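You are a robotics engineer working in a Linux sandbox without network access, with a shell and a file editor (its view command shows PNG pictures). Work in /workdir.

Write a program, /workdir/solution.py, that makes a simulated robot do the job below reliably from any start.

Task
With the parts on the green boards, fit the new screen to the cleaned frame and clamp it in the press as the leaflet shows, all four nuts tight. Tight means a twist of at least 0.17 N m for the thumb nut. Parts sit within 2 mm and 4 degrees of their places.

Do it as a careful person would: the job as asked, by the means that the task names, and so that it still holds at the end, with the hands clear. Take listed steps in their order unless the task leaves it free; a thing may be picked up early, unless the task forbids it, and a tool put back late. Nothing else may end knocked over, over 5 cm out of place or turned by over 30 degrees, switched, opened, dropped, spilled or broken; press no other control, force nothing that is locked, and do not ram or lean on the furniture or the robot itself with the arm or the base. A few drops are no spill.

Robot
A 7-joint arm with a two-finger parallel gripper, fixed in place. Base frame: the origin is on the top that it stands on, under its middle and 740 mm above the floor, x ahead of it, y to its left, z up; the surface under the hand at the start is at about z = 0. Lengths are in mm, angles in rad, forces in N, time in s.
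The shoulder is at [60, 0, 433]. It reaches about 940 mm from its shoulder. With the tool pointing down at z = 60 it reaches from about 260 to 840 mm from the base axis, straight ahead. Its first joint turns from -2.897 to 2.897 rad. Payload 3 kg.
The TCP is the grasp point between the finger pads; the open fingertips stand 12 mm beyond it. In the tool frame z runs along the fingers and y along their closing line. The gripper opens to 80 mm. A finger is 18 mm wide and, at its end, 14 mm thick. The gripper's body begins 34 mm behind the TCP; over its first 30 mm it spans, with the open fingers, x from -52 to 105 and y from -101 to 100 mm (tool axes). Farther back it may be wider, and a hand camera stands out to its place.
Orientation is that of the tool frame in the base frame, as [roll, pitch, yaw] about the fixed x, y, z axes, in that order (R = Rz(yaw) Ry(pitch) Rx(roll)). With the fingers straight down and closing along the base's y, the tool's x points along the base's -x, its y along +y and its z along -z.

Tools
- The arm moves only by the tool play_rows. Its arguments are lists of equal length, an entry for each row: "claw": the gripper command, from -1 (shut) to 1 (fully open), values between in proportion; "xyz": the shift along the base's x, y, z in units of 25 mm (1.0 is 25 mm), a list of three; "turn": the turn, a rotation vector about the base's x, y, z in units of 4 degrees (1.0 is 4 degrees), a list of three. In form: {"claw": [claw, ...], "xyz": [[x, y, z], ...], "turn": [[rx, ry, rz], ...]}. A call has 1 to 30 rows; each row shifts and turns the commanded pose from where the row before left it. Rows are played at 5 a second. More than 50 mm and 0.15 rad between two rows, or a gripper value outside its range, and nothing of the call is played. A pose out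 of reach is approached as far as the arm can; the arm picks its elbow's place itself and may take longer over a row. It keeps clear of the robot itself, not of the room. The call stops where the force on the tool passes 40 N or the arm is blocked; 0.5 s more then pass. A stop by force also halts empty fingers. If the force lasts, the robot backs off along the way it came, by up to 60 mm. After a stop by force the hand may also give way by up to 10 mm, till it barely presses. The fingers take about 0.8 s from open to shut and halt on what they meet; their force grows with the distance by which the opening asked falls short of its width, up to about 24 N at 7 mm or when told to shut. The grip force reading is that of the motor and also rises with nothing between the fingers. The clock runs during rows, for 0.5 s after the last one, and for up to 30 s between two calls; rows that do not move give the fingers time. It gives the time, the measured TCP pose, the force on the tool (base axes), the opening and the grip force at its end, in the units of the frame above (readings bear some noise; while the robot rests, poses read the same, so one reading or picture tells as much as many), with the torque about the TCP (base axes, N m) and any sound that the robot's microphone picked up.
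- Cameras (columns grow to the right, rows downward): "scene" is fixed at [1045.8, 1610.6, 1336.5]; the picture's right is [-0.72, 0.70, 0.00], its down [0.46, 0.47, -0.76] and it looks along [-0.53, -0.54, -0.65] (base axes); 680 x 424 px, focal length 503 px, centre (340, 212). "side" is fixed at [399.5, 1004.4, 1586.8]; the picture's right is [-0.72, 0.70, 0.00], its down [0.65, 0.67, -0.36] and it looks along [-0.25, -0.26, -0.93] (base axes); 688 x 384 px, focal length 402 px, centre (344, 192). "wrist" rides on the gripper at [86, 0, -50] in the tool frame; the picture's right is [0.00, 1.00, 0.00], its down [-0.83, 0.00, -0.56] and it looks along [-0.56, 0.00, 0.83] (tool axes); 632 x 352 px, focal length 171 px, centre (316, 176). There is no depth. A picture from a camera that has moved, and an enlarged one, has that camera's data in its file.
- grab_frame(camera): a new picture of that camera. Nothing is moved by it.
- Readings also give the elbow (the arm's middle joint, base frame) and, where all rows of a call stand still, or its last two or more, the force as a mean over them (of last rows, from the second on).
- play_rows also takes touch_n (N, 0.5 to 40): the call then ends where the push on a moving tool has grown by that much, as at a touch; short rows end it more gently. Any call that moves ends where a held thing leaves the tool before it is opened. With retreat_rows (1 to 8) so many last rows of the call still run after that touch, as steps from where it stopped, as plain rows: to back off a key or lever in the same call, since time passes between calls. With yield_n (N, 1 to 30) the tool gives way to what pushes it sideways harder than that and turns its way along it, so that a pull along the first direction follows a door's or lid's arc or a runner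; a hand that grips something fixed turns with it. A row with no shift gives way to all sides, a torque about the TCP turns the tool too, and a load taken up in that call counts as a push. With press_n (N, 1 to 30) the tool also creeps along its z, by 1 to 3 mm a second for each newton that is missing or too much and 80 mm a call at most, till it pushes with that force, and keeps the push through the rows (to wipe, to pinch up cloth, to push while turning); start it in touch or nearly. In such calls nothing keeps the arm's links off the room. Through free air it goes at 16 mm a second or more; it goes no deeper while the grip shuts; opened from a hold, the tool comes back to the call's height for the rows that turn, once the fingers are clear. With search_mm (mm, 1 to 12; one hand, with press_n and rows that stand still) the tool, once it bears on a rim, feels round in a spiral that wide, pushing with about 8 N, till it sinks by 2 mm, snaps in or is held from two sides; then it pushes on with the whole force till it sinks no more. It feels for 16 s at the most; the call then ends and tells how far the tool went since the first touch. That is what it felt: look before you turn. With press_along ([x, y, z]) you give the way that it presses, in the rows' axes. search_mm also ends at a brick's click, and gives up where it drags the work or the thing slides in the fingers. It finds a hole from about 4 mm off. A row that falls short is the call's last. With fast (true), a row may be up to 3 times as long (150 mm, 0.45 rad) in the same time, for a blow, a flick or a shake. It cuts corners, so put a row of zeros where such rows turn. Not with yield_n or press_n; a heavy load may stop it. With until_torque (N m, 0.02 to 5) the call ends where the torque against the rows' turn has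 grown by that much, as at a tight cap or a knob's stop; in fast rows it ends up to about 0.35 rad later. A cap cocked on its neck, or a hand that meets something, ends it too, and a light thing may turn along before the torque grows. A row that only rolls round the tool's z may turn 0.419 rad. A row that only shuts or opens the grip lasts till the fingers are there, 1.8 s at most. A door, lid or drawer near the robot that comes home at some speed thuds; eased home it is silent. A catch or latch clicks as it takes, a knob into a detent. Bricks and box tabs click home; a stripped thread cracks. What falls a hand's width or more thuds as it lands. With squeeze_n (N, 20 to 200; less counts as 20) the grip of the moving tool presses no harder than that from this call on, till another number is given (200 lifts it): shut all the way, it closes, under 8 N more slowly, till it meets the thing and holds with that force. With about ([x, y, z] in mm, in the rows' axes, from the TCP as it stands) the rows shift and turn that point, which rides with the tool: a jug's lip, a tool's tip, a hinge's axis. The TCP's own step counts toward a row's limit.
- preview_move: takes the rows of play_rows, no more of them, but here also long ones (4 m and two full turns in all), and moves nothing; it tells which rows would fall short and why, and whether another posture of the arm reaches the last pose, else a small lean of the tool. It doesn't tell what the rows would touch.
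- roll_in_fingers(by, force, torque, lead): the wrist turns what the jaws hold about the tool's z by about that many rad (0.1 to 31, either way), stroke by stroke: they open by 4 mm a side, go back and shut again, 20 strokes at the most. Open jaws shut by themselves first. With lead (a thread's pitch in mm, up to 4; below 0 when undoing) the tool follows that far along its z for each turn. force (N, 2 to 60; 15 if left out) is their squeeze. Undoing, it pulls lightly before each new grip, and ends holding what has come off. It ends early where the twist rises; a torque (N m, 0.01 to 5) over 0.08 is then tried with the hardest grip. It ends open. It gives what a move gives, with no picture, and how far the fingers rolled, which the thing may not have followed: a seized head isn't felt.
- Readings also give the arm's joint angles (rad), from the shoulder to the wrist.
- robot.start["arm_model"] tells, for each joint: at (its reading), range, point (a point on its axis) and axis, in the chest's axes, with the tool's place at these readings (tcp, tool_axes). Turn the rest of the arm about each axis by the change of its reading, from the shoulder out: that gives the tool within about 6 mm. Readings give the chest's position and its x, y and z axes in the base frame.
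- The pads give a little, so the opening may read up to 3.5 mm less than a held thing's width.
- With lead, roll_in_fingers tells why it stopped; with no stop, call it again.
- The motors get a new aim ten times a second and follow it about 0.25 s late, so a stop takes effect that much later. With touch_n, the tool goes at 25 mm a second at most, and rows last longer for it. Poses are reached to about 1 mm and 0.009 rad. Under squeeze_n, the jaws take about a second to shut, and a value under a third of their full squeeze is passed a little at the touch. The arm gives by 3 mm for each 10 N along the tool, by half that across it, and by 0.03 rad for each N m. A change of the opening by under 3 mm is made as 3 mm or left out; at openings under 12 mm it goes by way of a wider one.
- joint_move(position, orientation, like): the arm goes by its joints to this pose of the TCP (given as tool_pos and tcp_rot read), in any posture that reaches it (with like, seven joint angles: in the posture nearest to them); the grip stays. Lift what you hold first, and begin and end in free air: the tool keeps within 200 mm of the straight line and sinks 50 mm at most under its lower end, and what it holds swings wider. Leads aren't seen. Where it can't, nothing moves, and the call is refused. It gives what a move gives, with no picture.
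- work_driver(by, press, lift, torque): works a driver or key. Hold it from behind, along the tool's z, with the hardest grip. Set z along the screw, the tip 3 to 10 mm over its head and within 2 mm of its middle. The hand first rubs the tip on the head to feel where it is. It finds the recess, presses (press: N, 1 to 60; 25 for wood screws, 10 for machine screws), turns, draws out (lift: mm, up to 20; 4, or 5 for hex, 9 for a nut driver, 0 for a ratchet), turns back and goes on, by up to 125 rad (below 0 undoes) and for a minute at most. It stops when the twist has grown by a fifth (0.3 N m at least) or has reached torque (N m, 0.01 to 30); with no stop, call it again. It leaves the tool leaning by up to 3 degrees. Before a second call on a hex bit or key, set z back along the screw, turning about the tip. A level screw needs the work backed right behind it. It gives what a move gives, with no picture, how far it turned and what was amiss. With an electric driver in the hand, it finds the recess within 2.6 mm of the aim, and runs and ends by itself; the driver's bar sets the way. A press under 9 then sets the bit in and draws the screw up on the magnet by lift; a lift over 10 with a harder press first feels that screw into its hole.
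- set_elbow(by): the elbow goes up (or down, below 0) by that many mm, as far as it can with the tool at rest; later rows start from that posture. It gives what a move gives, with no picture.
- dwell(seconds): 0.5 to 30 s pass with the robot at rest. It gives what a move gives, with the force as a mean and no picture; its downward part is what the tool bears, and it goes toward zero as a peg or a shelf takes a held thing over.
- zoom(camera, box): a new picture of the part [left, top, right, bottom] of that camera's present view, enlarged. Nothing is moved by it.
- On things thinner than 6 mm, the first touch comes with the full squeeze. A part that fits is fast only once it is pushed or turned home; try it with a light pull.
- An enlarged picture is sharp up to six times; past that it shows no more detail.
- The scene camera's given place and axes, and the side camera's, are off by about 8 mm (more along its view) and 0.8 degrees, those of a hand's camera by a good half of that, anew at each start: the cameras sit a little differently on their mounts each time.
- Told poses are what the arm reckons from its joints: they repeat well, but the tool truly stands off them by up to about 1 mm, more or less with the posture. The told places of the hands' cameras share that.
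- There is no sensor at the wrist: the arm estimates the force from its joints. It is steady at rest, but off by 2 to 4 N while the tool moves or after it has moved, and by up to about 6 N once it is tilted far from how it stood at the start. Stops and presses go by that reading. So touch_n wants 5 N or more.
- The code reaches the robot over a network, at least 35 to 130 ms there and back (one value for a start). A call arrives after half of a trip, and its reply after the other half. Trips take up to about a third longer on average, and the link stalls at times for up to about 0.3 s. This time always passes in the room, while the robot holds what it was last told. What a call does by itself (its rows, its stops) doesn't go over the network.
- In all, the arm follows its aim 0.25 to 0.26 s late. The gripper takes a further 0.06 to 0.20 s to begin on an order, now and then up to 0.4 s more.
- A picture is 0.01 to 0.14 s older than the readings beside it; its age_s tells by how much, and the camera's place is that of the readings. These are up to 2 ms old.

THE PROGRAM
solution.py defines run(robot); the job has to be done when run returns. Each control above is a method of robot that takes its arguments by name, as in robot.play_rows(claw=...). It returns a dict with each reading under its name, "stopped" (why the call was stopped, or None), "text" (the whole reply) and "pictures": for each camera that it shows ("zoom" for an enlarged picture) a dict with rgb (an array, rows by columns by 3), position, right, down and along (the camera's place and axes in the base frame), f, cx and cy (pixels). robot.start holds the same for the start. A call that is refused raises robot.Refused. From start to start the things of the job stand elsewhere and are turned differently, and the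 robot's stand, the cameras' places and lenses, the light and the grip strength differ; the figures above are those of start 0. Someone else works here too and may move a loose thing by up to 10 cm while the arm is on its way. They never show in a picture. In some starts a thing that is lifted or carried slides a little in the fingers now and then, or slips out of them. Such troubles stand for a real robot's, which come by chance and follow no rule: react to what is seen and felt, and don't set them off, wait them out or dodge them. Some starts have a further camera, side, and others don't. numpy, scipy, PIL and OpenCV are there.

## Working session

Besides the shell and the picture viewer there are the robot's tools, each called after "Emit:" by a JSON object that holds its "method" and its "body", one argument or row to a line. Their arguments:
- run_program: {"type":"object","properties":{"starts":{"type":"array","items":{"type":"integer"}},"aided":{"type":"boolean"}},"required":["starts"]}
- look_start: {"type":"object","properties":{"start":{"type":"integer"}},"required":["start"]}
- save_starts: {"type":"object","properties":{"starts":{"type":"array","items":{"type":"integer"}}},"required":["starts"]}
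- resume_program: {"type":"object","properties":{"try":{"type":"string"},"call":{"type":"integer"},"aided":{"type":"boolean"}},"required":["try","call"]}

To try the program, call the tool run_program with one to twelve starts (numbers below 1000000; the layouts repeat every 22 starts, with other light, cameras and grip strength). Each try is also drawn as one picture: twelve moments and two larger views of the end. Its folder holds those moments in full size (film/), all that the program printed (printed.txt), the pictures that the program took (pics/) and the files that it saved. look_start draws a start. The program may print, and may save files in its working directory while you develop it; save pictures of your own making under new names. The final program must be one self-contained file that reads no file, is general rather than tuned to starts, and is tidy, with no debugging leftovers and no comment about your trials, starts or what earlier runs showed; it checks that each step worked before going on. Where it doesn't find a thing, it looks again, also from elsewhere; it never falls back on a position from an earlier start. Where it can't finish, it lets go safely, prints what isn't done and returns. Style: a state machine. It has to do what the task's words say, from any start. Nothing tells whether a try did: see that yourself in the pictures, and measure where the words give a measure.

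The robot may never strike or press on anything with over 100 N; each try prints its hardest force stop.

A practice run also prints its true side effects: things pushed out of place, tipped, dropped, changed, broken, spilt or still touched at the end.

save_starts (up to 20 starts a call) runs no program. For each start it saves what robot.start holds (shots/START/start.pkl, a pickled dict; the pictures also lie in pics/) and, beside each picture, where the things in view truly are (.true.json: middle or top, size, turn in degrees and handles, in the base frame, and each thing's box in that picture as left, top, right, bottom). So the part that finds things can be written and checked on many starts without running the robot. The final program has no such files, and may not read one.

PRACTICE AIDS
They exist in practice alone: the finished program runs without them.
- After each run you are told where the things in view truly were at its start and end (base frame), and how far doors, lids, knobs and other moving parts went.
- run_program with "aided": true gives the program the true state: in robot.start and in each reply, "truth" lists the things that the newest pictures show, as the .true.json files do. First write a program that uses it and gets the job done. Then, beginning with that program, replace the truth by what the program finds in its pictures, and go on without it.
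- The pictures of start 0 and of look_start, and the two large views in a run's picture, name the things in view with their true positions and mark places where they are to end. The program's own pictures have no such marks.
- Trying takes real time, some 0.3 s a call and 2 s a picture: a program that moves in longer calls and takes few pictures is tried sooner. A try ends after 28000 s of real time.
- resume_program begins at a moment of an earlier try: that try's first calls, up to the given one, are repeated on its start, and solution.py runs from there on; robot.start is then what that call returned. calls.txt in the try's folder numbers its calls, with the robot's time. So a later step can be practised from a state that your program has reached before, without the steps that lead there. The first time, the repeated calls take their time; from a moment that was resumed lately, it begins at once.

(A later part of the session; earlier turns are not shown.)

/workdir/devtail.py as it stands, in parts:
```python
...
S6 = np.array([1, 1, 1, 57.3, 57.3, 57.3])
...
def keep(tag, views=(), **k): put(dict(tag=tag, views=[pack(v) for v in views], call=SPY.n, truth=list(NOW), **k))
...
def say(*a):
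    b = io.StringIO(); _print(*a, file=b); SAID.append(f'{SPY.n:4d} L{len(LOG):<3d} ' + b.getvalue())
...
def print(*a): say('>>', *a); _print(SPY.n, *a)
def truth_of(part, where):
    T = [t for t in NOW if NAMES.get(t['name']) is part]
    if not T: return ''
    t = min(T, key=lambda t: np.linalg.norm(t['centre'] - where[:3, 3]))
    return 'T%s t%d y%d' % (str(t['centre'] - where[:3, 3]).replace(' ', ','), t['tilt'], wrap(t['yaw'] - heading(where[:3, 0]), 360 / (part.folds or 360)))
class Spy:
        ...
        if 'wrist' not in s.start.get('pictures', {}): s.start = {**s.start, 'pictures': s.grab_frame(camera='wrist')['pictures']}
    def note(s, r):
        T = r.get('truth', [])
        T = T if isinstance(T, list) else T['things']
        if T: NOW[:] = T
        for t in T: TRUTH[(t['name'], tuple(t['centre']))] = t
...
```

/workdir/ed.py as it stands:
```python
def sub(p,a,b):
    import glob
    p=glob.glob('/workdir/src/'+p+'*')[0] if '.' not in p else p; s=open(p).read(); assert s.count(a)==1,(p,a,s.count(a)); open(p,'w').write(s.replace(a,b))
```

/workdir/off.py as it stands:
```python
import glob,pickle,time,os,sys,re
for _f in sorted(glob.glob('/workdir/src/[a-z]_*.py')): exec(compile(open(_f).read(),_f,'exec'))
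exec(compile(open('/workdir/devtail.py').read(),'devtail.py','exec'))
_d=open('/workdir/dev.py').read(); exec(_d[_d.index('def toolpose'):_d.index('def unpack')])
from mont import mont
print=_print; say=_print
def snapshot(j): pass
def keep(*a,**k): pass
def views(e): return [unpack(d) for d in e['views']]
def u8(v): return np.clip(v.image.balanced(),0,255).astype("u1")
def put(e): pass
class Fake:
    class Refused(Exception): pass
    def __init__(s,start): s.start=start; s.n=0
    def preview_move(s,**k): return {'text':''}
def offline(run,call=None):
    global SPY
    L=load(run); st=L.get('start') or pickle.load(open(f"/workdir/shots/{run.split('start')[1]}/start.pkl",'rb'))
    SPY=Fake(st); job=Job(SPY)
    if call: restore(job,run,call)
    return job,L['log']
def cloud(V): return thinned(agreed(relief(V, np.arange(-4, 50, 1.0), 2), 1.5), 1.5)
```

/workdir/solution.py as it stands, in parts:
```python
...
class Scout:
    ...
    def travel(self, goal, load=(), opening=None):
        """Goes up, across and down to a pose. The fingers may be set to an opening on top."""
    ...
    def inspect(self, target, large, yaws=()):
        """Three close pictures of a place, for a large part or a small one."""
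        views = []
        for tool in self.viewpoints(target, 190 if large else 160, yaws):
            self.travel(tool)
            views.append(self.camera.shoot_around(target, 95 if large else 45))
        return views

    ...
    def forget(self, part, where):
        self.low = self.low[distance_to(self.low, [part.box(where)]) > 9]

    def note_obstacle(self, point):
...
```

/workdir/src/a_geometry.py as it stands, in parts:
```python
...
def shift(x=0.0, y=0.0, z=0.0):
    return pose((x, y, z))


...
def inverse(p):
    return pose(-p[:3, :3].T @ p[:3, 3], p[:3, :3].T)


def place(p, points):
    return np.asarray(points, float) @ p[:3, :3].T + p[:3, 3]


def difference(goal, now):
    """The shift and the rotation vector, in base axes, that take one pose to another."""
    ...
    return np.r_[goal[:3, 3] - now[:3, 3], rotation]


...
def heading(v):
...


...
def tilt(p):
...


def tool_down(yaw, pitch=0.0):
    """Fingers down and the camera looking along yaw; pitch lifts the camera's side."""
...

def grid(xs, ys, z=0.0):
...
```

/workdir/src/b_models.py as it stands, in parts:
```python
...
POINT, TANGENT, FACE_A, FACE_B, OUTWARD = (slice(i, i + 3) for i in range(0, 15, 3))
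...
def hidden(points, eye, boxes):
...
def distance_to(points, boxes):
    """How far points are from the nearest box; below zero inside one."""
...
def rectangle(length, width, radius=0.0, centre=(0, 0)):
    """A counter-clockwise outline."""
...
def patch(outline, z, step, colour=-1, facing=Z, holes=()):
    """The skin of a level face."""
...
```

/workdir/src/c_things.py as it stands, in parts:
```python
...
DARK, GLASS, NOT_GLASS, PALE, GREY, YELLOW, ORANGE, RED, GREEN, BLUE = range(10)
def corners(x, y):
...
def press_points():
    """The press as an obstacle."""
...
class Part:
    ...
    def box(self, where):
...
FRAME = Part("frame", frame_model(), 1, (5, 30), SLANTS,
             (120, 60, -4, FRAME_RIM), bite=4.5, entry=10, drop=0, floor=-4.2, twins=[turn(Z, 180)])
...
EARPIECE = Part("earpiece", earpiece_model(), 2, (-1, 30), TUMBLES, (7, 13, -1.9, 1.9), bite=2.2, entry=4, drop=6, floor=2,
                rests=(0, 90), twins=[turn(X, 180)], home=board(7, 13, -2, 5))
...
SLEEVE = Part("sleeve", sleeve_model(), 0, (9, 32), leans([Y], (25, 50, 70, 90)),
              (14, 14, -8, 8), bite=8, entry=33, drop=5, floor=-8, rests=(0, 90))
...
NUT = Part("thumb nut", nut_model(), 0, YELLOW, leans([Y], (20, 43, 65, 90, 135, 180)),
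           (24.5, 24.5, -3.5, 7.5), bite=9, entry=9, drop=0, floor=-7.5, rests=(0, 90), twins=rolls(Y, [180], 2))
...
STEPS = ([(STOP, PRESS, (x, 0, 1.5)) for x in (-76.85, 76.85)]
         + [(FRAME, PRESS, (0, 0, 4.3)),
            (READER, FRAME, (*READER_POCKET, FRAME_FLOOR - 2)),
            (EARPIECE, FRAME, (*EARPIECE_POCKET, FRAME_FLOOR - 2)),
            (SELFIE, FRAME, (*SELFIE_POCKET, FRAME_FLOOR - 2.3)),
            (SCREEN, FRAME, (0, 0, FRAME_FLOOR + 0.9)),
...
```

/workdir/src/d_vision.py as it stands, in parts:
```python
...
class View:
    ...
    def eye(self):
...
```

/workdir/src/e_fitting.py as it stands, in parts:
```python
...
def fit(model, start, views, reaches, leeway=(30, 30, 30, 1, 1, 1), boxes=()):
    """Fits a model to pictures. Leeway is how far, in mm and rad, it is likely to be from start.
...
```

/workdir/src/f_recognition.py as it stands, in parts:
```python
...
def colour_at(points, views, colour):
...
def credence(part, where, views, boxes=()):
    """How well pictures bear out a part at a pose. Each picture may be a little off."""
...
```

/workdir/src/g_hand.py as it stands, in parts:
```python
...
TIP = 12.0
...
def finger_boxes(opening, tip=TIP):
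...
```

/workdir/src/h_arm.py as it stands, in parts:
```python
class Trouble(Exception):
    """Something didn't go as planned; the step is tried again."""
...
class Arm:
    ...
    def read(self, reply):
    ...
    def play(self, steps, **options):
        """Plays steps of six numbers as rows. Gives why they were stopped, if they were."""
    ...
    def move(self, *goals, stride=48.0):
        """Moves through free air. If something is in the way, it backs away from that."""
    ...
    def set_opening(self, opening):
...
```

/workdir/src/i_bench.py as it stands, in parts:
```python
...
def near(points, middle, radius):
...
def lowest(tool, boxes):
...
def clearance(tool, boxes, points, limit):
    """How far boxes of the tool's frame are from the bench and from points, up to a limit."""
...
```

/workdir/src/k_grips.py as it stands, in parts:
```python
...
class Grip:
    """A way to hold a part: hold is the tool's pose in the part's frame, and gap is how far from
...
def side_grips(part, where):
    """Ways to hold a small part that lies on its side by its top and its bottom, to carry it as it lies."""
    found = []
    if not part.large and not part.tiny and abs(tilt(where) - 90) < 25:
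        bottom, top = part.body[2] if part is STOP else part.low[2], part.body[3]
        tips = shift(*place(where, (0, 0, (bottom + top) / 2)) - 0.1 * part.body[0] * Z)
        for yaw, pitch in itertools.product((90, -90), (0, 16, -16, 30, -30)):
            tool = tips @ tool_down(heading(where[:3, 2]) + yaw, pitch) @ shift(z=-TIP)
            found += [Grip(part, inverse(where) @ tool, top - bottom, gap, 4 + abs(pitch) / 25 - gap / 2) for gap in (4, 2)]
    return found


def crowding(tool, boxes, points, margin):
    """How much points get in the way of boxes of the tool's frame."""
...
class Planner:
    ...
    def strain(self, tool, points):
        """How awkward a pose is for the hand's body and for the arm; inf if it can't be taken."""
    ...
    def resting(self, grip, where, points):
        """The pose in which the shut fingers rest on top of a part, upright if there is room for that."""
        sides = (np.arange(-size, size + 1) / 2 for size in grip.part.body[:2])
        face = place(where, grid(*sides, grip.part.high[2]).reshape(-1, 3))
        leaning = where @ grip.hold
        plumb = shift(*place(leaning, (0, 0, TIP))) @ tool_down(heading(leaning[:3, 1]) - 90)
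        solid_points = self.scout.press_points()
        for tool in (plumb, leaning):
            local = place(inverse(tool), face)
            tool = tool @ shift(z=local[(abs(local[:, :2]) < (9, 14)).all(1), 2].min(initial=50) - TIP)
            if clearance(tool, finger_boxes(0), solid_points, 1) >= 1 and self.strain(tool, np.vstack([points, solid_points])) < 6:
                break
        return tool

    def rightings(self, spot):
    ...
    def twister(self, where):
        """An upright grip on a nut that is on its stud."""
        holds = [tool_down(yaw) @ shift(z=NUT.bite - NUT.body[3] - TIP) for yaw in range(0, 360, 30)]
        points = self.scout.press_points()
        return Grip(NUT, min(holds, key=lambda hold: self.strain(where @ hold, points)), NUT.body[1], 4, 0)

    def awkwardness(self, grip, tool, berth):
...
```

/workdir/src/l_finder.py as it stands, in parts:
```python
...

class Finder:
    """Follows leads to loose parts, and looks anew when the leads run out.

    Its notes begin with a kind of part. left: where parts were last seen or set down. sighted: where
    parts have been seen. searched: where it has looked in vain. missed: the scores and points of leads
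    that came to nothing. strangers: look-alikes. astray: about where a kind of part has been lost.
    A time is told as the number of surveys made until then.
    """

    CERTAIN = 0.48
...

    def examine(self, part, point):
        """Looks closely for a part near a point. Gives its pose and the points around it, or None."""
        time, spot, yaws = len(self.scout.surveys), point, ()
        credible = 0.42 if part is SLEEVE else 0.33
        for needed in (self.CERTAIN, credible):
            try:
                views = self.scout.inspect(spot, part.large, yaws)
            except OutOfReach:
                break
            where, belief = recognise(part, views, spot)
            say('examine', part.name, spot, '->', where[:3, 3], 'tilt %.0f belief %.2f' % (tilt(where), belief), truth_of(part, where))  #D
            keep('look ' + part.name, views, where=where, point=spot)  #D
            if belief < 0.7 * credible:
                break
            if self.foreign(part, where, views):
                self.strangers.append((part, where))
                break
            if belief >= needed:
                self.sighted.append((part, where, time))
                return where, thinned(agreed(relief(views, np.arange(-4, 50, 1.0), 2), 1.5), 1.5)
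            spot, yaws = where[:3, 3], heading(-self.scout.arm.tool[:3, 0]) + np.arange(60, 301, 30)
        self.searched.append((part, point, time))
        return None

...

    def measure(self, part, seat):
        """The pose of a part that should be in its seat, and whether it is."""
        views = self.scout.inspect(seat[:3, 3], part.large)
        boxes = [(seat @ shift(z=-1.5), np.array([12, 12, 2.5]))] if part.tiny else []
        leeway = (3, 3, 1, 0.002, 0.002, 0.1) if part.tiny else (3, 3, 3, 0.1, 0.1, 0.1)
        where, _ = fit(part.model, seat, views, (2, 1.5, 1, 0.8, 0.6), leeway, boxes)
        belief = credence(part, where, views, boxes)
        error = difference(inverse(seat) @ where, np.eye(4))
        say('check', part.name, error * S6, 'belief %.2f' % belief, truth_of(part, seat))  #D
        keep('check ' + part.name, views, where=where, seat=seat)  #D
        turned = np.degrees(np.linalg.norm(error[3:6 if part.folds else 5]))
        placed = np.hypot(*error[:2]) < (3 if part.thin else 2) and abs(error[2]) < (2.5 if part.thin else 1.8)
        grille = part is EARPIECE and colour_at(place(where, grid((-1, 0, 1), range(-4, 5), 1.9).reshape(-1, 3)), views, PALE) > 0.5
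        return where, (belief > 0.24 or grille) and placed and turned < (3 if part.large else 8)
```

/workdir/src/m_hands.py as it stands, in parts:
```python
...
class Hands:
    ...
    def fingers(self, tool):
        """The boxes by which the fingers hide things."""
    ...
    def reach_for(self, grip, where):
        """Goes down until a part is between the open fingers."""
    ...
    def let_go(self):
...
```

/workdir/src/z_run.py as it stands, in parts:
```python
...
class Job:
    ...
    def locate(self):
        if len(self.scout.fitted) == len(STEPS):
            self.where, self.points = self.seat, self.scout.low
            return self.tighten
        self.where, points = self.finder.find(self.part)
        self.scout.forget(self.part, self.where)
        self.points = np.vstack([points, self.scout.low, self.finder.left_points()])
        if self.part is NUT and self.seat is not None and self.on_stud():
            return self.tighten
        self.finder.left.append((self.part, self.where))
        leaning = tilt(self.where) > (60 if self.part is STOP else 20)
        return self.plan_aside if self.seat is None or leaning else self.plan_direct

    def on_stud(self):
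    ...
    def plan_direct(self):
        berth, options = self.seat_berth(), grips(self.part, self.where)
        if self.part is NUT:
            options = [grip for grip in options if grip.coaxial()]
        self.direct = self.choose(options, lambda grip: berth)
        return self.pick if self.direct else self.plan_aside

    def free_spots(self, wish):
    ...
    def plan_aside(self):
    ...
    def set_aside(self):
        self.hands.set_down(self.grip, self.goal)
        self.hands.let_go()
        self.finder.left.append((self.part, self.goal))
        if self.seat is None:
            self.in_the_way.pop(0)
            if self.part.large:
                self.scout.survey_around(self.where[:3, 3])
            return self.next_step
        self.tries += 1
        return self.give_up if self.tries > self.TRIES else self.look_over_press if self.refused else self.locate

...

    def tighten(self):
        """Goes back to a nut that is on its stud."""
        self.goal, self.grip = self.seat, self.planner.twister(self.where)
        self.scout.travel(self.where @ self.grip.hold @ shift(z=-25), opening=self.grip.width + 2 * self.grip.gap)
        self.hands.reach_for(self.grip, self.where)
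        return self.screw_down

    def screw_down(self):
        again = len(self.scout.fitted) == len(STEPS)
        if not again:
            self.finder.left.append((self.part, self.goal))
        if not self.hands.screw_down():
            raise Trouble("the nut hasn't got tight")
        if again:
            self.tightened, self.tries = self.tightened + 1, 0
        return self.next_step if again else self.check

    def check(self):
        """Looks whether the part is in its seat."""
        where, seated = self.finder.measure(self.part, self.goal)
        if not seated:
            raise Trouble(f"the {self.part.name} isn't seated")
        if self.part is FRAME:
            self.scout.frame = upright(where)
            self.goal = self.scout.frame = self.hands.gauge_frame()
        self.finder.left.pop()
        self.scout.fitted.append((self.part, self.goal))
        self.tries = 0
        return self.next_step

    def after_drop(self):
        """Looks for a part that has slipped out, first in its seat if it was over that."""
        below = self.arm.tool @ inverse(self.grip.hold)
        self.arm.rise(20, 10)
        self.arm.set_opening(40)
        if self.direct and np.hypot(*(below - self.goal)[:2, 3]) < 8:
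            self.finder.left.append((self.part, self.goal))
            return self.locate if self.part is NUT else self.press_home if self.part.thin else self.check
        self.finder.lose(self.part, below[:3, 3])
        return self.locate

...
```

View /workdir/v/a.png

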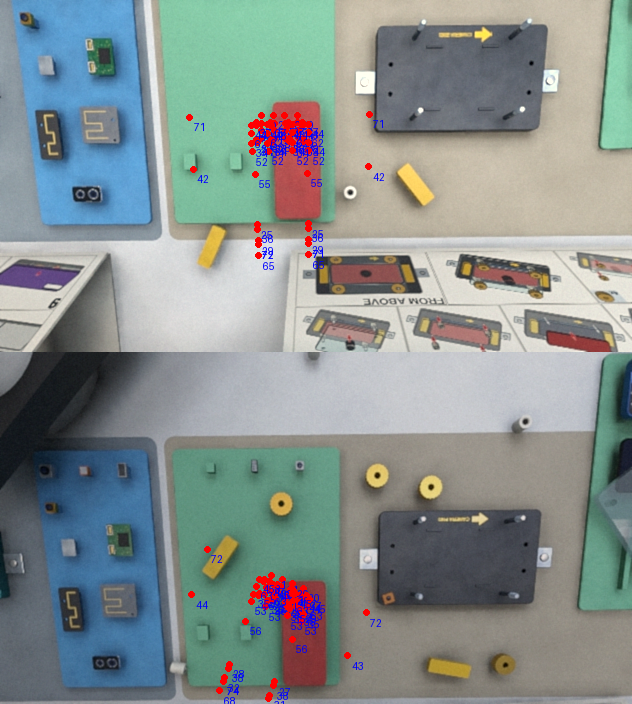

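```bash
cd /workdir; python3 - <<'E'
from ed import sub
# pedestal
sub('j_', '''        self.low = self.low[distance_to(self.low, [part.box(where)]) > 9]
''', '''        """Takes a part off the map. Under a large one there may be a rest that was hidden."""
        self.low = self.low[distance_to(self.low, [part.box(where)]) > 9]
        if part.large and tilt(where) < 5:
            rest = patch(rectangle(*(1.5 * part.high[:2])), part.low[2] - 3, 6).skin[:, POINT]
            self.low = np.vstack([self.low, place(where, rest)])
''')
# side grips
sub('k_', '''        for yaw, pitch in itertools.product((90, -90), (0, 16, -16, 30, -30)):
            tool = tips @ tool_down(heading(where[:3, 2]) + yaw, pitch) @ shift(z=-TIP)
            found += [Grip(part, inverse(where) @ tool, top - bottom, gap, 4 + abs(pitch) / 25 - gap / 2) for gap in (4, 2)]
''', '''        for yaw, pitch, aside in itertools.product((90, -90), (0, 16, -16, 30, -30), (0, 3, -3, 6, -6)):
            tool = tips @ tool_down(heading(where[:3, 2]) + yaw, pitch) @ shift(aside, 0, -TIP)
            cost = 4 + abs(pitch) / 25 + abs(aside) / 3
            found += [Grip(part, inverse(where) @ tool, top - bottom, gap, cost - gap / 2) for gap in (4, 2)]
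''')
# resting
sub('k_', '''        """The pose in which the shut fingers rest on top of a part, upright if there is room for that."""
''', '''        """The pose in which the shut fingers rest on a part and on nothing else, upright if there is room."""
''')
sub('k_', '''        solid_points = self.scout.press_points()
        for tool in (plumb, leaning):
            local = place(inverse(tool), face)
            tool = tool @ shift(z=local[(abs(local[:, :2]) < (9, 14)).all(1), 2].min(initial=50) - TIP)
            if clearance(tool, finger_boxes(0), solid_points, 1) >= 1 and self.strain(tool, np.vstack([points, solid_points])) < 6:
                break
        return tool
''', '''        solid_points, points = (near(cloud, where[:3, 3], 160) for cloud in (self.scout.press_points(), points))
        points = points[distance_to(points, [grip.part.box(where)]) > 2.5]
        options = []
        for tool, x, y in itertools.product((plumb, leaning), (0, 6, -6), (0, 10, -10)):
            cost = 3 * (tool is leaning) + np.hypot(x, y) / 6
            local = place(inverse(tool @ shift(x, y)), face)
            tool = tool @ shift(x, y, local[(abs(local[:, :2]) < (9, 14)).all(1), 2].min(initial=-50) - TIP)
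            cost += 50 * (clearance(tool, finger_boxes(0), solid_points, 1) < 1 or lowest(tool, finger_boxes(0)) > face[:, 2].max() + 1)
            cost += crowding(tool, finger_boxes(0), points, 1) / 4 + self.strain(tool, np.vstack([points, solid_points]))
            options.append((cost, tool))
        return min(options, key=lambda option: option[0])[1]
''')
sub('k_', '''        """An upright grip on a nut that is on its stud."""
        holds = [tool_down(yaw) @ shift(z=NUT.bite - NUT.body[3] - TIP) for yaw in range(0, 360, 30)]
        points = self.scout.press_points()
        return Grip(NUT, min(holds, key=lambda hold: self.strain(where @ hold, points)), NUT.body[1], 4, 0)
''', '''        """An upright grip on a nut that is on its stud, with the wrist wound back for a stroke."""
        yaw = heading(where[:3, 3] - self.chain.shoulder) + 105 - heading(where[:3, 0])
        return Grip(NUT, tool_down(yaw) @ shift(z=NUT.bite - NUT.body[3] - TIP), NUT.body[1], 4, 0)
''')
# measure
s = open('src/l_finder.py').read()
s = s[:s.index('    def measure(self')] + '''    def measure(self, part, seat):
        """The pose of a part if it is in its seat, else None. In doubt it looks from another side, too."""
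        boxes = [(seat @ shift(z=-1.5), np.array([12, 12, 2.5]))] if part.tiny else []
        leeway = (3, 3, 1, 0.002, 0.002, 0.1) if part.tiny else (3, 3, 3, 0.1, 0.1, 0.1)
        starts, yaws = [(seat, 2)] + [(seat @ shift(*corner), 1.2) for corner in corners(1.2, 1.2)], ()
        for _ in range(2):
            views = self.scout.inspect(seat[:3, 3], part.large, yaws)
            fits = [fit(part.model, start, views, (reach, 1.2, 1, 0.8, 0.6), leeway, boxes)[0] for start, reach in starts]
            beliefs = [credence(part, where, views, boxes) for where in fits]
            where = fits[np.argmax(beliefs)]
            say('check', part.name, difference(inverse(seat) @ where, np.eye(4)) * S6, 'belief %.2f' % max(beliefs), truth_of(part, seat))  #D
            keep('check ' + part.name, views, where=where, seat=seat)  #D
            grille = place(where, grid((-1, 0, 1), range(-4, 5), 1.9).reshape(-1, 3))
            seen = max(beliefs) > 0.26 or (part is EARPIECE and colour_at(grille, views, PALE) > 0.5)
            if seen and in_place(part, where, seat):
                return where
            yaws = self.other_sides()
        return None
'''
s = s.replace('''            spot, yaws = where[:3, 3], heading(-self.scout.arm.tool[:3, 0]) + np.arange(60, 301, 30)
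''', '''            spot, yaws = where[:3, 3], self.other_sides()
''').replace('''    def examine(self, part, point):
''', '''    def other_sides(self):
        return heading(-self.scout.arm.tool[:3, 0]) + np.arange(60, 301, 30)

    def examine(self, part, point):
''').replace('''class Finder:
''', '''def in_place(part, where, seat):
    error = difference(inverse(seat) @ where, np.eye(4))
    turned = np.degrees(np.linalg.norm(error[3:6 if part.folds else 5]))
    aside, above = (3, 2.5) if part.thin else (2, 1.8)
    return np.hypot(*error[:2]) < aside and abs(error[2]) < above and turned < (3 if part.large else 8)


class Finder:
''')
open('src/l_finder.py', 'w').write(s)
# nuts
s = open('src/m_hands.py').read()
s = s[:s.index('    def screw_down(self')] + '''    def run_down(self):
        """Rolls the nut between the fingers until it meets the plate, and winds the wrist back."""
        arm = self.arm
        arm.holding = False
        for _ in range(3):
            stopped = arm.read(arm.robot.roll_in_fingers(by=31, force=15, torque=self.TWIST, lead=1.0))
            say('  roll', arm.tool[:3, 3], arm.opening, [l for l in arm.reply['text'].split('\\n') if l.startswith(('fingers', 'stro', 'stopp'))], arm.joints)  #D
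            if stopped:
                break
        arm.set_opening(NUT.body[1] + 12)
        arm.play([np.r_[0, 0, 1.3, 0, 0, max(arm.joints[6] + 0.5, 0) / 18]] * 18)

    def wrench(self):
        """Turns the nut with the full squeeze, and tells whether it is tight.

        A loose nut follows the fingers. A tight one stands still and forces them apart as they ride over
        the corners of its rim, which takes about 0.25 N m; that is clearer than the arm's estimate of the twist.
        """
        arm, passed = self.arm, 0
        arm.set_opening(0)
        narrowest = arm.opening
        if abs(narrowest - NUT.body[1]) > 4.5:
            raise Trouble("the fingers didn't shut on the nut")
        trace = [(arm.opening, arm.reply['ft_torque'][2])]  #D
        for _ in range(20):
            if passed == 2 or arm.play([np.r_[0, 0, 0, 0, 0, -np.radians(3.75)]] * 2):
                break
            trace.append((arm.opening, arm.reply['ft_torque'][2]))  #D
            if arm.opening > narrowest + 0.75:
                passed, narrowest = passed + 1, arm.opening
            narrowest = min(narrowest, arm.opening)
        say('  wrench', passed, ' '.join('%.1f/%d' % (o % 10, 100 * t) for o, t in trace))  #D
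        arm.set_opening(NUT.body[1] + 10)
        arm.move(arm.tool @ shift(z=-15), stride=8)
        return passed == 2
'''
open('src/m_hands.py', 'w').write(s)
sub('z_', '''        if self.part is NUT and self.seat is not None and self.on_stud():
            return self.tighten
        self.finder.left.append((self.part, self.where))
''', '''        self.finder.left.append((self.part, self.where))
        if self.part is NUT and self.seat is not None and self.on_stud():
            return self.tighten
''')
sub('z_', '''        if self.part is NUT:
            return self.screw_down
        self.hands.let_go()
        self.finder.left.append((self.part, self.goal))
        return''', '''        self.finder.left.append((self.part, self.goal))
        if self.part is NUT:
            return self.run_down
        self.hands.let_go()
        return''')
s = open('src/z_run.py').read()
a, b = s.index('    def tighten(self'), s.index('        if self.part is FRAME:')
s = s[:a] + '''    def seize_nut(self):
        """Puts the open fingers round a nut that is on its stud."""
        self.goal, self.grip = self.seat, self.planner.twister(self.where)
        self.scout.travel(self.where @ self.grip.hold @ shift(z=-25), opening=self.grip.width + 2 * self.grip.gap)
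        self.hands.reach_for(self.grip, self.where)

    def run_down(self):
        if not self.arm.holding:
            self.seize_nut()
        self.hands.run_down()
        self.where = self.seat
        return self.tighten

    def tighten(self):
        self.seize_nut()
        say('  nut', [t['yaw'] for t in SPY.peek() if t['name'] == 'thumb nut' and np.hypot(*(t['centre'] - self.seat[:3, 3])[:2]) < 5])  #D
        tight = self.hands.wrench()
        say('  nut', [t['yaw'] for t in SPY.peek() if t['name'] == 'thumb nut' and np.hypot(*(t['centre'] - self.seat[:3, 3])[:2]) < 5])  #D
        if not tight:
            self.tries += 2
            return self.give_up if self.tries > self.TRIES else self.run_down
        if len(self.scout.fitted) < len(STEPS):
            return self.check
        self.tightened, self.tries = self.tightened + 1, 0
        return self.next_step

    def check(self):
        """Looks whether the part is in its seat."""
        where = self.finder.measure(self.part, self.goal)
        if where is None:
            raise Trouble(f"the {self.part.name} isn't seated")
''' + s[b:]
open('src/z_run.py', 'w').write(s)
sub('z_', '''            return self.locate if self.part is NUT else self.press_home if self.part.thin else self.check
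''', '''            if self.part is NUT or self.finder.measure(self.part, self.goal) is None:
                return self.locate
            return self.press_home if self.part.thin else self.check
''')
sub('devtail.py', '''    def note(s, r):''', '''    def peek(s):
        if NOW: s.grab_frame(camera='wrist')
        return NOW
    def note(s, r):''')
E
cat > t.py <<'E'
exec(open('off.py').read())
job,L=offline('032_start30',644)
i=[k for k,e in enumerate(L) if e['tag']=='look sleeve' and e['call']>644][0]; e=L[i]; print(e['call'],e['where'][:3,3],tilt(e['where']))
job.part=SLEEVE; job.where=e['where']; job.scout.forget(SLEEVE,job.where); job.points=np.vstack([cloud(views(e)),job.scout.low]); job.barred=[]
t=time.time()
try: print(job.plan_aside())
except Trouble as x: print(x)
print(time.time()-t)
E
python3 t.py; ./S 032_start30 640 680
```

```text
652 [269.7 609.6   6.9] 89.99835380461691
plan sleeve cost 32.6 w 16.0 gap 2 [-10.6   6.0   0.0] lean 0 0
  spot [ 91.9  97.1 -12.4] tilt 90
<bound method Job.pick of <__main__.Job object at 0x7f6bfc46c830>>
6.426762580871582
 644 L53  check sleeve [ 0.4  0.2  0.0  0.9 -0.2 -0.7] belief 0.52 T[-0.1,,0.3,-0.4] t0 y0
 644 L54  STEP 11 sleeve 
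 644 L54  leads sleeve [1.0, 0.8, 0.71, 0.69, 0.63, 0.61, 0.59]
 652 L54  examine sleeve [271.4 612.0  10.8] -> [269.7 609.6   6.9] tilt 90 belief 0.59 T[-0.7,,0.4,,0.1] t90 y0
 652 L55  >> Trouble: there is no way to take hold of the sleeve
 652 L55    in state plan_aside
 659 L55  examine sleeve [269.7 609.6   6.9] -> [269.9 609.8   7.3] tilt 90 belief 0.55 T[-0.9,,0.2,-0.3] t90 y0
 659 L56  >> Trouble: there is no way to take hold of the sleeve
 659 L56    in state plan_aside
 666 L56  examine sleeve [269.9 609.8   7.3] -> [269.7 609.6   7.0] tilt 90 belief 0.59 T[-0.7,,0.4,-0.0] t90 y0
 666 L57  >> Trouble: there is no way to take hold of the sleeve
 666 L57    in state plan_aside
 673 L57  examine sleeve [269.7 609.6   7.0] -> [269.9 609.9   7.2] tilt 90 belief 0.58 T[-0.9,,0.1,-0.2] t90 y0
 673 L58  >> Trouble: there is no way to take hold of the sleeve
 673 L58    in state plan_aside
 680 L58  examine sleeve [269.9 609.9   7.2] -> [269.9 609.6   7.2] tilt 90 belief 0.57 T[-0.9,,0.4,-0.2] t90 y0
 680 L59  >> Trouble: there is no way to take hold of the sleeve
 680 L59    in state plan_aside
```

```bash
cd /workdir; ls; wc -l src/*.py; cat build.sh; cat devtail.py; cat exp.py; ls runs | tail -20
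```

```text
S
__pycache__
base.py
build.sh
cal2.pkl
cal3.pkl
calls.py
chain.py
crop.py
dev.py
dev_cal.py
devtail.py
dry.py
ed.py
ev.py
exp.py
frw.pkl
grid.py
meas.py
mkset.py
mksurv.py
mont.py
o1.txt
o2.txt
off.py
old
ortho.py
pics
pre.py
runs
sets
shots
show.py
sla.pkl
slb.pkl
solution.py
src
st017.pkl
st020.pkl
st021.pkl
start0
stops.pkl
surv
sv.py
t.py
t2.py
truth_all.pkl
truthtab.py
v
    92 src/a_geometry.py
   157 src/b_models.py
   184 src/c_things.py
   133 src/d_vision.py
   127 src/e_fitting.py
   154 src/f_recognition.py
    91 src/g_hand.py
   238 src/h_arm.py
    80 src/i_bench.py
   275 src/j_scout.py
   250 src/k_grips.py
   172 src/l_finder.py
   230 src/m_hands.py
   269 src/z_run.py
  2452 total
#!/bin/bash
# build.sh [final | file...]
cd /workdir
if [ "$1" = final ]; then cat src/[a-z]_*.py | grep -v '#D$' > solution.py; else cat src/[a-z]_*.py devtail.py "$@" > solution.py; fi
python3 -m py_compile solution.py && wc -l solution.py


# ---- development only
import pickle, time, traceback, sys, io
np.set_printoptions(precision=1, suppress=True, linewidth=200, floatmode='fixed')
LOG = []; TRUTH = {}; CALLS = []; SNAPS = []; NOW = []; SAID = []; SPY = None
CAP, CPUCAP = 1800, 1300
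S6 = np.array([1, 1, 1, 57.3, 57.3, 57.3])
NAMES={'end stop':STOP,'cleaned phone frame':FRAME,'fingerprint reader':READER,'earpiece':EARPIECE,'selfie camera':SELFIE,'replacement screen':SCREEN,'pressure pad':PAD,'stop sleeve':SLEEVE,'press plate':PLATE,'thumb nut':NUT}
PN={p.name:p for p in KINDS}
def pack(v): return dict(rgb=v.image.rgb, f=v.f, centre=v.centre, camera=v.camera, tool=v.tool, white=v.image.white)
def unpack(d): return View(dict(rgb=d['rgb'],f=d['f'],cx=d['centre'][0]+.5,cy=d['centre'][1]+.5),d['camera'],d['tool'],d['white'])
def put(e):
    with open('seq.pkl', 'ab') as f: pickle.dump(e, f)
    LOG.append(dict(tag=e['tag']))
def keep(tag, views=(), **k): put(dict(tag=tag, views=[pack(v) for v in views], call=SPY.n, truth=list(NOW), **k))
def load(run, only=None):
    import os
    L = pickle.load(open(f'/workdir/runs/{run}/log.pkl', 'rb')); p = f'/workdir/runs/{run}/seq.pkl'
    if os.path.exists(p):
        f = open(p, 'rb')
        for i in range(len(L['log'])):
            e = pickle.load(f)
            if only is None or e['tag'] in only: L['log'][i] = e
    return L
def say(*a):
    b = io.StringIO(); _print(*a, file=b); SAID.append(f'{SPY.n:4d} L{len(LOG):<3d} ' + b.getvalue())
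_print = print
def print(*a): say('>>', *a); _print(SPY.n, *a)
def truth_of(part, where):
    T = [t for t in NOW if NAMES.get(t['name']) is part]
    if not T: return ''
    t = min(T, key=lambda t: np.linalg.norm(t['centre'] - where[:3, 3]))
    return 'T%s t%d y%d' % (str(t['centre'] - where[:3, 3]).replace(' ', ','), t['tilt'], wrap(t['yaw'] - heading(where[:3, 0]), 360 / (part.folds or 360)))
class Spy:
    def __init__(s, robot, n=0): s.r = robot; s.start = robot.start; s.Refused = robot.Refused; s.n = n; s.note(robot.start); s.fix()
    def fix(s):
        if 'wrist' not in s.start.get('pictures', {}): s.start = {**s.start, 'pictures': s.grab_frame(camera='wrist')['pictures']}
    def peek(s):
        if NOW: s.grab_frame(camera='wrist')
        return NOW
    def note(s, r):
        T = r.get('truth', [])
        T = T if isinstance(T, list) else T['things']
        if T: NOW[:] = T
        for t in T: TRUTH[(t['name'], tuple(t['centre']))] = t
    def __getattr__(s, name):
        def call(**k):
            if s.n > CAP or time.process_time() > CPUCAP: raise RuntimeError('dev cap')
            try: r = getattr(s.r, name)(**k)
            except s.Refused as x: s.n += 1; say('  REFUSED', name, str(x)[:300], k if name == 'joint_move' else ''); raise
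            s.n += 1; s.note(r)
            CALLS.append((s.n, name, {a: b for a, b in k.items() if a not in ('xyz', 'turn', 'claw')}, len(k.get('claw', ())), r.get('text')))
            if r.get('stopped') and 'touch_n' not in k and 'until_torque' not in k: say('  STOP', name, r['stopped'][:150])
            for l in (r.get('text') or '').split('\n'):
                if 'sound' in l.lower() or 'heard' in l.lower(): say('  SOUND', l[:150])
            return r
        return call
def snapshot(job):
    sc, f = job.scout, job.finder
    nm = lambda rows: [(r[0].name,) + tuple(r[1:]) for r in rows]
    SNAPS.append(dict(call=SPY.n, claw=job.arm.claw, press=sc.press, frame=sc.frame, strangers=nm(f.strangers), mount=job.camera.mount, white=job.camera.white, tall=sc.tall, low=sc.low, fitted=nm(sc.fitted),
        left=nm(f.left), sighted=nm(f.sighted), searched=nm(f.searched), missed2=nm(f.missed), astray={p.name: v for p, v in f.astray.items()}, way=[p.name for p in job.in_the_way], ranked=[{p.name: r for p, r in s.ranked.items()} for s in sc.surveys],
        surveys=[i for i, e in enumerate(LOG) if e['tag'] in ('survey', 'around')]))
def restore(job, run, call):
    L = load(run, ('survey', 'around')); st = [s for s in L['snaps'] if s['call'] <= call][-1]; sc, f = job.scout, job.finder
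    un = lambda rows: [(PN[r[0]],) + tuple(r[1:]) for r in rows]
    job.arm.claw = st['claw']; sc.press, sc.tall, sc.low, sc.fitted = st['press'], st['tall'], st['low'], un(st['fitted']); job.camera.mount, job.camera.white = st['mount'], st['white']
    sc.frame = st.get('frame'); f.strangers = un(st.get('strangers', []))
    f.left, f.sighted, f.searched = un(st['left']), un(st.get('sighted', [])), un(st['searched']); f.missed = un(st.get('missed2', [])); f.astray = {PN[n]: v for n, v in st.get('astray', {}).items()}; job.in_the_way = [PN[n] for n in st['way']]
    for i, r in zip(st['surveys'], st['ranked']):
        e = L['log'][i]; put(e); s = Survey([unpack(d) for d in e['views']], *e['args']); s.ranked = {PN[n]: v for n, v in r.items()}; sc.surveys.append(s)
def save():
    with open('log.pkl', 'wb') as f: pickle.dump(dict(log=LOG, calls=CALLS, truth=list(TRUTH.values()), snaps=SNAPS, start={**SPY.start, 'pictures': {'wrist': SPY.start['pictures']['wrist']}}), f)
    with open('said.txt', 'w') as f: f.write(''.join(SAID))
RESUME = None
def first(job): return job.next_step
def run(robot):
    global SPY
    t0 = time.process_time(); SPY = Spy(robot, RESUME[1] if RESUME else 0)
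    try:
        job = Job(SPY)
        if RESUME: restore(job, *RESUME)
        job.run(first(job) if RESUME else job.map_bench)
    except Exception:
        say(traceback.format_exc()); _print(traceback.format_exc()[-600:])
    import resource; _print('peak', resource.getrusage(0).ru_maxrss // 1024, 'calls', SPY.n, 'cpu %.0f' % (time.process_time() - t0), 't', job.arm.reply['t']); save()
def run(robot):
    global SPY
    SPY = Spy(robot); job = Job(SPY); np.set_printoptions(precision=2)
    _print(job.arm.tool[:3, 3], job.arm.joints)
    try: job.camera.look_at_fingers(); job.scout.find_press(); _print(job.arm.joints, job.scout.press[:3, 3], heading(job.scout.press[:3, 0]))
    except Trouble as t: _print(t)
    _print(''.join(s[:130] + '\n' * (len(s) > 130) for s in SAID if 'REFUSED' not in s))
032_start38
032_start39
032_start40
033_start32
034_start32
035_start26
036_start26
037_start26
038_start31
039_start31
040_start31
041_start10
041_start29
041_start32
042_start32
043_start32
045_start2386
045_start2408
045_start32
046_start32
```

```bash
cd /workdir; cat src/z_run.py
```

```text
# ----------------------------------------------------------------------------------------------
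# The job, as a state machine. Each state is a method that gives the next one, or None at the end.
# ----------------------------------------------------------------------------------------------

class Job:
    TRIES = 16

    def __init__(self, robot):
        self.arm = Arm(robot)
        self.camera = Camera(self.arm)
        self.scout = Scout(self.arm, self.camera)
        self.finder, self.planner = Finder(self.scout), Planner(self.scout)
        self.hands = Hands(self.scout, self.planner)
        self.in_the_way = None
        self.part = self.seat = self.where = self.points = self.grip = self.goal = None
        self.direct = self.refused = False
        self.barred, self.tries, self.tightened = [], 0, 0

    def run(self, state):
        while state is not None:
            try:
                state = state()
            except (Trouble, self.arm.robot.Refused) as trouble:
                print(f"Trouble: {trouble}")
                say('  in state', state.__name__)  #D
                state = None if state in (self.finish, self.give_up) else self.after(trouble)

    def after(self, trouble):
        """The state that deals with a trouble."""
        self.tries += 4 if isinstance(trouble, Blocked) else 1
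        if self.tries > self.TRIES:
            return self.give_up
        if isinstance(trouble, Dropped):
            return self.after_drop
        return self.put_aside if self.arm.holding else self.back_off

    def map_bench(self):
        scout = self.scout
        self.camera.look_at_fingers()
        scout.find_press()
        scout.survey_bench()
        scout.measure_press()
        say('press', scout.press[:3, 3], heading(scout.press[:3, 0]))  #D
        self.in_the_way = [PLATE] + self.finder.on_press()
        return self.next_step

    def next_step(self):
        """Clears the press, fits the parts in the leaflet's order, and goes round the nuts once more."""
        fitted = self.scout.fitted
        self.barred = []
        snapshot(self)  #D
        if self.in_the_way:
            self.part, self.seat = self.in_the_way[0], None
        elif len(fitted) < len(STEPS):
            self.part, anchor, position = STEPS[len(fitted)]
            self.seat = (self.scout.press if anchor is PRESS else self.scout.frame) @ shift(*position)
        elif self.tightened < len(STUDS):
            self.part, self.seat = fitted[self.tightened - len(STUDS)]
        else:
            return self.finish
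        say('STEP', len(fitted), self.part.name, 'park' if self.seat is None else '')  #D
        return self.locate

    def locate(self):
        if len(self.scout.fitted) == len(STEPS):
            self.where, self.points = self.seat, self.scout.low
            return self.tighten
        self.where, points = self.finder.find(self.part)
        self.scout.forget(self.part, self.where)
        self.points = np.vstack([points, self.scout.low, self.finder.left_points()])
        self.finder.left.append((self.part, self.where))
        if self.part is NUT and self.seat is not None and self.on_stud():
            return self.tighten
        leaning = tilt(self.where) > (60 if self.part is STOP else 20)
        return self.plan_aside if self.seat is None or leaning else self.plan_direct

    def on_stud(self):
        offset = (self.where - self.seat)[:3, 3]
        return np.hypot(*offset[:2]) < 2 and -2 < offset[2] < NUT.entry - 1 and tilt(self.where) < 8

    def seat_berth(self):
        poses = [(0, self.seat @ like) for like in self.part.like_turns()]
        return Berth(poses, self.seat[2, 3] + self.part.floor, self.scout.press_points(), self.part.drop, 18)

    def choose(self, options, berths):
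        """Picks a grip and a goal that the arm can go to. Tells whether there is one."""
        barred = list(self.barred)
        for _ in range(3):
            choice = self.planner.choose(options, self.where, self.points, berths, barred)
            if choice is None:
                return False
            self.grip, self.goal = choice
            tools = [self.where @ self.grip.hold, shift(z=5) @ self.goal @ self.grip.hold]
            if self.scout.can_visit(tools, HAND_BOXES + self.grip.fingers() + self.grip.load()):
                return True
            say('  cannot visit')  #D
            barred.append(tools[0])
        return False

    def plan_direct(self):
        berth, options = self.seat_berth(), grips(self.part, self.where)
        if self.part is NUT:
            options = [grip for grip in options if grip.coaxial()]
        self.direct = self.choose(options, lambda grip: berth)
        return self.pick if self.direct else self.plan_aside

    def free_spots(self, wish):
        """A few free places on the bench for the part in hand, well apart."""
        spots = []
        for spot in self.scout.free_spots(self.part, wish, self.finder.left_points()):
            if len(spots) < 15 and all(np.linalg.norm(difference(spot, other) * (1, 1, 1, 0, 0, 80)) > 70 for other in spots):
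                spots.append(spot)
        if tilt(self.where) > 40:
            spots.sort(key=lambda spot: sorted(self.planner.rightings(spot).values())[1] > 3)
        return spots[:5]

    def plan_aside(self):
        self.direct = False
        options = sum((kind(self.part, self.where) for kind in (grips, rough_grips, side_grips)), [])
        for spot in self.free_spots(self.where[:3, 3]):
            if self.choose(options, self.planner.bench_berths(self.where, spot)):
                say('  spot', place(inverse(self.scout.press), spot[:3, 3]), 'tilt %.0f' % tilt(self.goal))  #D
                return self.pick
        raise Trouble(f"there is no way to take hold of the {self.part.name}")

    def pick(self):
        part, grip, tool = self.part, self.grip, self.where @ self.grip.hold
        self.barred.append(tool)
        self.scout.travel(tool @ shift(z=-25), opening=grip.width + 2 * grip.gap)
        gauged = part.thin and tilt(self.where) < 12
        self.hands.look_again(part, self.where, 3.5 if gauged else 2.5)
        if gauged:
            self.where = self.hands.gauge(grip, self.where, self.points)
        self.hands.reach_for(grip, self.where)
        self.hands.shut_on(grip, self.where)
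        self.barred.pop()
        self.finder.left.pop()
        self.arm.rise(25, 10)
        return self.insert if self.direct else self.set_aside

    def set_aside(self):
        self.hands.set_down(self.grip, self.goal)
        self.hands.let_go()
        self.finder.left.append((self.part, self.goal))
        if self.seat is None:
            self.in_the_way.pop(0)
            if self.part.large:
                self.scout.survey_around(self.where[:3, 3])
            return self.next_step
        self.tries += 1
        return self.give_up if self.tries > self.TRIES else self.look_over_press if self.refused else self.locate

    def look_over_press(self):
        """Looks for what may have kept a part out of its place."""
        self.refused = False
        self.scout.survey_around(self.scout.press[:3, 3])
        self.in_the_way = self.finder.on_press()
        return self.next_step if self.in_the_way else self.locate

    def put_aside(self):
        """Finds a place on the bench for a part that couldn't be fitted."""
        self.arm.rise(20, 10)
        self.direct = False
        for spot in self.free_spots(self.arm.tool[:3, 3]):
            berth = self.planner.bench_berths(self.where, spot)(self.grip)
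            cost, self.goal = min(((cost + self.planner.awkwardness(self.grip, goal @ self.grip.hold, berth), goal)
                                   for cost, goal in berth.poses), key=lambda option: option[0])
            if cost < np.inf:
                return self.set_aside
        return self.give_up

    def insert(self):
        try:
            self.hands.insert(self.grip, self.goal, self.seat_berth())
        except Obstructed:
            self.refused = True
            raise
        self.finder.left.append((self.part, self.goal))
        if self.part is NUT:
            return self.run_down
        self.hands.let_go()
        return self.press_home if self.part.thin else self.check

    def press_home(self):
        if not self.hands.press_home(self.part, self.goal):
            raise Trouble(f"the {self.part.name} doesn't lie flush")
        return self.check

    def seize_nut(self):
        """Puts the open fingers round a nut that is on its stud."""
        self.goal, self.grip = self.seat, self.planner.twister(self.where)
        self.scout.travel(self.where @ self.grip.hold @ shift(z=-25), opening=self.grip.width + 2 * self.grip.gap)
        self.hands.reach_for(self.grip, self.where)

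    def run_down(self):
        if not self.arm.holding:
            self.seize_nut()
        self.hands.run_down()
        self.where = self.seat
        return self.tighten

    def tighten(self):
        self.seize_nut()
        say('  nut', [t['yaw'] for t in SPY.peek() if t['name'] == 'thumb nut' and np.hypot(*(t['centre'] - self.seat[:3, 3])[:2]) < 5])  #D
        tight = self.hands.wrench()
        say('  nut', [t['yaw'] for t in SPY.peek() if t['name'] == 'thumb nut' and np.hypot(*(t['centre'] - self.seat[:3, 3])[:2]) < 5])  #D
        if not tight:
            self.tries += 2
            return self.give_up if self.tries > self.TRIES else self.run_down
        if len(self.scout.fitted) < len(STEPS):
            return self.check
        self.tightened, self.tries = self.tightened + 1, 0
        return self.next_step

    def check(self):
        """Looks whether the part is in its seat."""
        where = self.finder.measure(self.part, self.goal)
        if where is None:
            raise Trouble(f"the {self.part.name} isn't seated")
        if self.part is FRAME:
            self.scout.frame = upright(where)
            self.goal = self.scout.frame = self.hands.gauge_frame()
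        self.finder.left.pop()
        self.scout.fitted.append((self.part, self.goal))
        self.tries = 0
        return self.next_step

    def after_drop(self):
        """Looks for a part that has slipped out, first in its seat if it was over that."""
        below = self.arm.tool @ inverse(self.grip.hold)
        self.arm.rise(20, 10)
        self.arm.set_opening(40)
        if self.direct and np.hypot(*(below - self.goal)[:2, 3]) < 8:
            self.finder.left.append((self.part, self.goal))
            if self.part is NUT or self.finder.measure(self.part, self.goal) is None:
                return self.locate
            return self.press_home if self.part.thin else self.check
        self.finder.lose(self.part, below[:3, 3])
        return self.locate

    def back_off(self):
        """Frees the fingers and goes up, to try again."""
        arm = self.arm
        if arm.claw == -1 and arm.opening > 2:
            arm.set_opening(arm.opening + 8)
        if arm.tool[2, 3] < 90:
            arm.move(arm.tool @ shift(z=-20), stride=10)
        return self.map_bench if self.in_the_way is None else self.locate

    def finish(self):
        print("The screen is fitted and clamped.")
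        self.arm.rise(60)

    def give_up(self):
        """Tells what is left to do, lowers what the hand holds until it lands, and draws back."""
        arm = self.arm
        undone = [f"the {part.name}" for part, _, _ in STEPS[len(self.scout.fitted):]]
        print("Not done:", ", ".join(undone + ["the last tightening of the nuts"]))
        if arm.holding:
            arm.feel(shift(z=-lowest(arm.tool, self.grip.load())) @ arm.tool, 3, 6)
            arm.set_opening(arm.opening + 8)
        arm.rise(max(130 - arm.tool[2, 3], 0))


def run(robot):
    job = Job(robot)
    job.run(job.map_bench)
```

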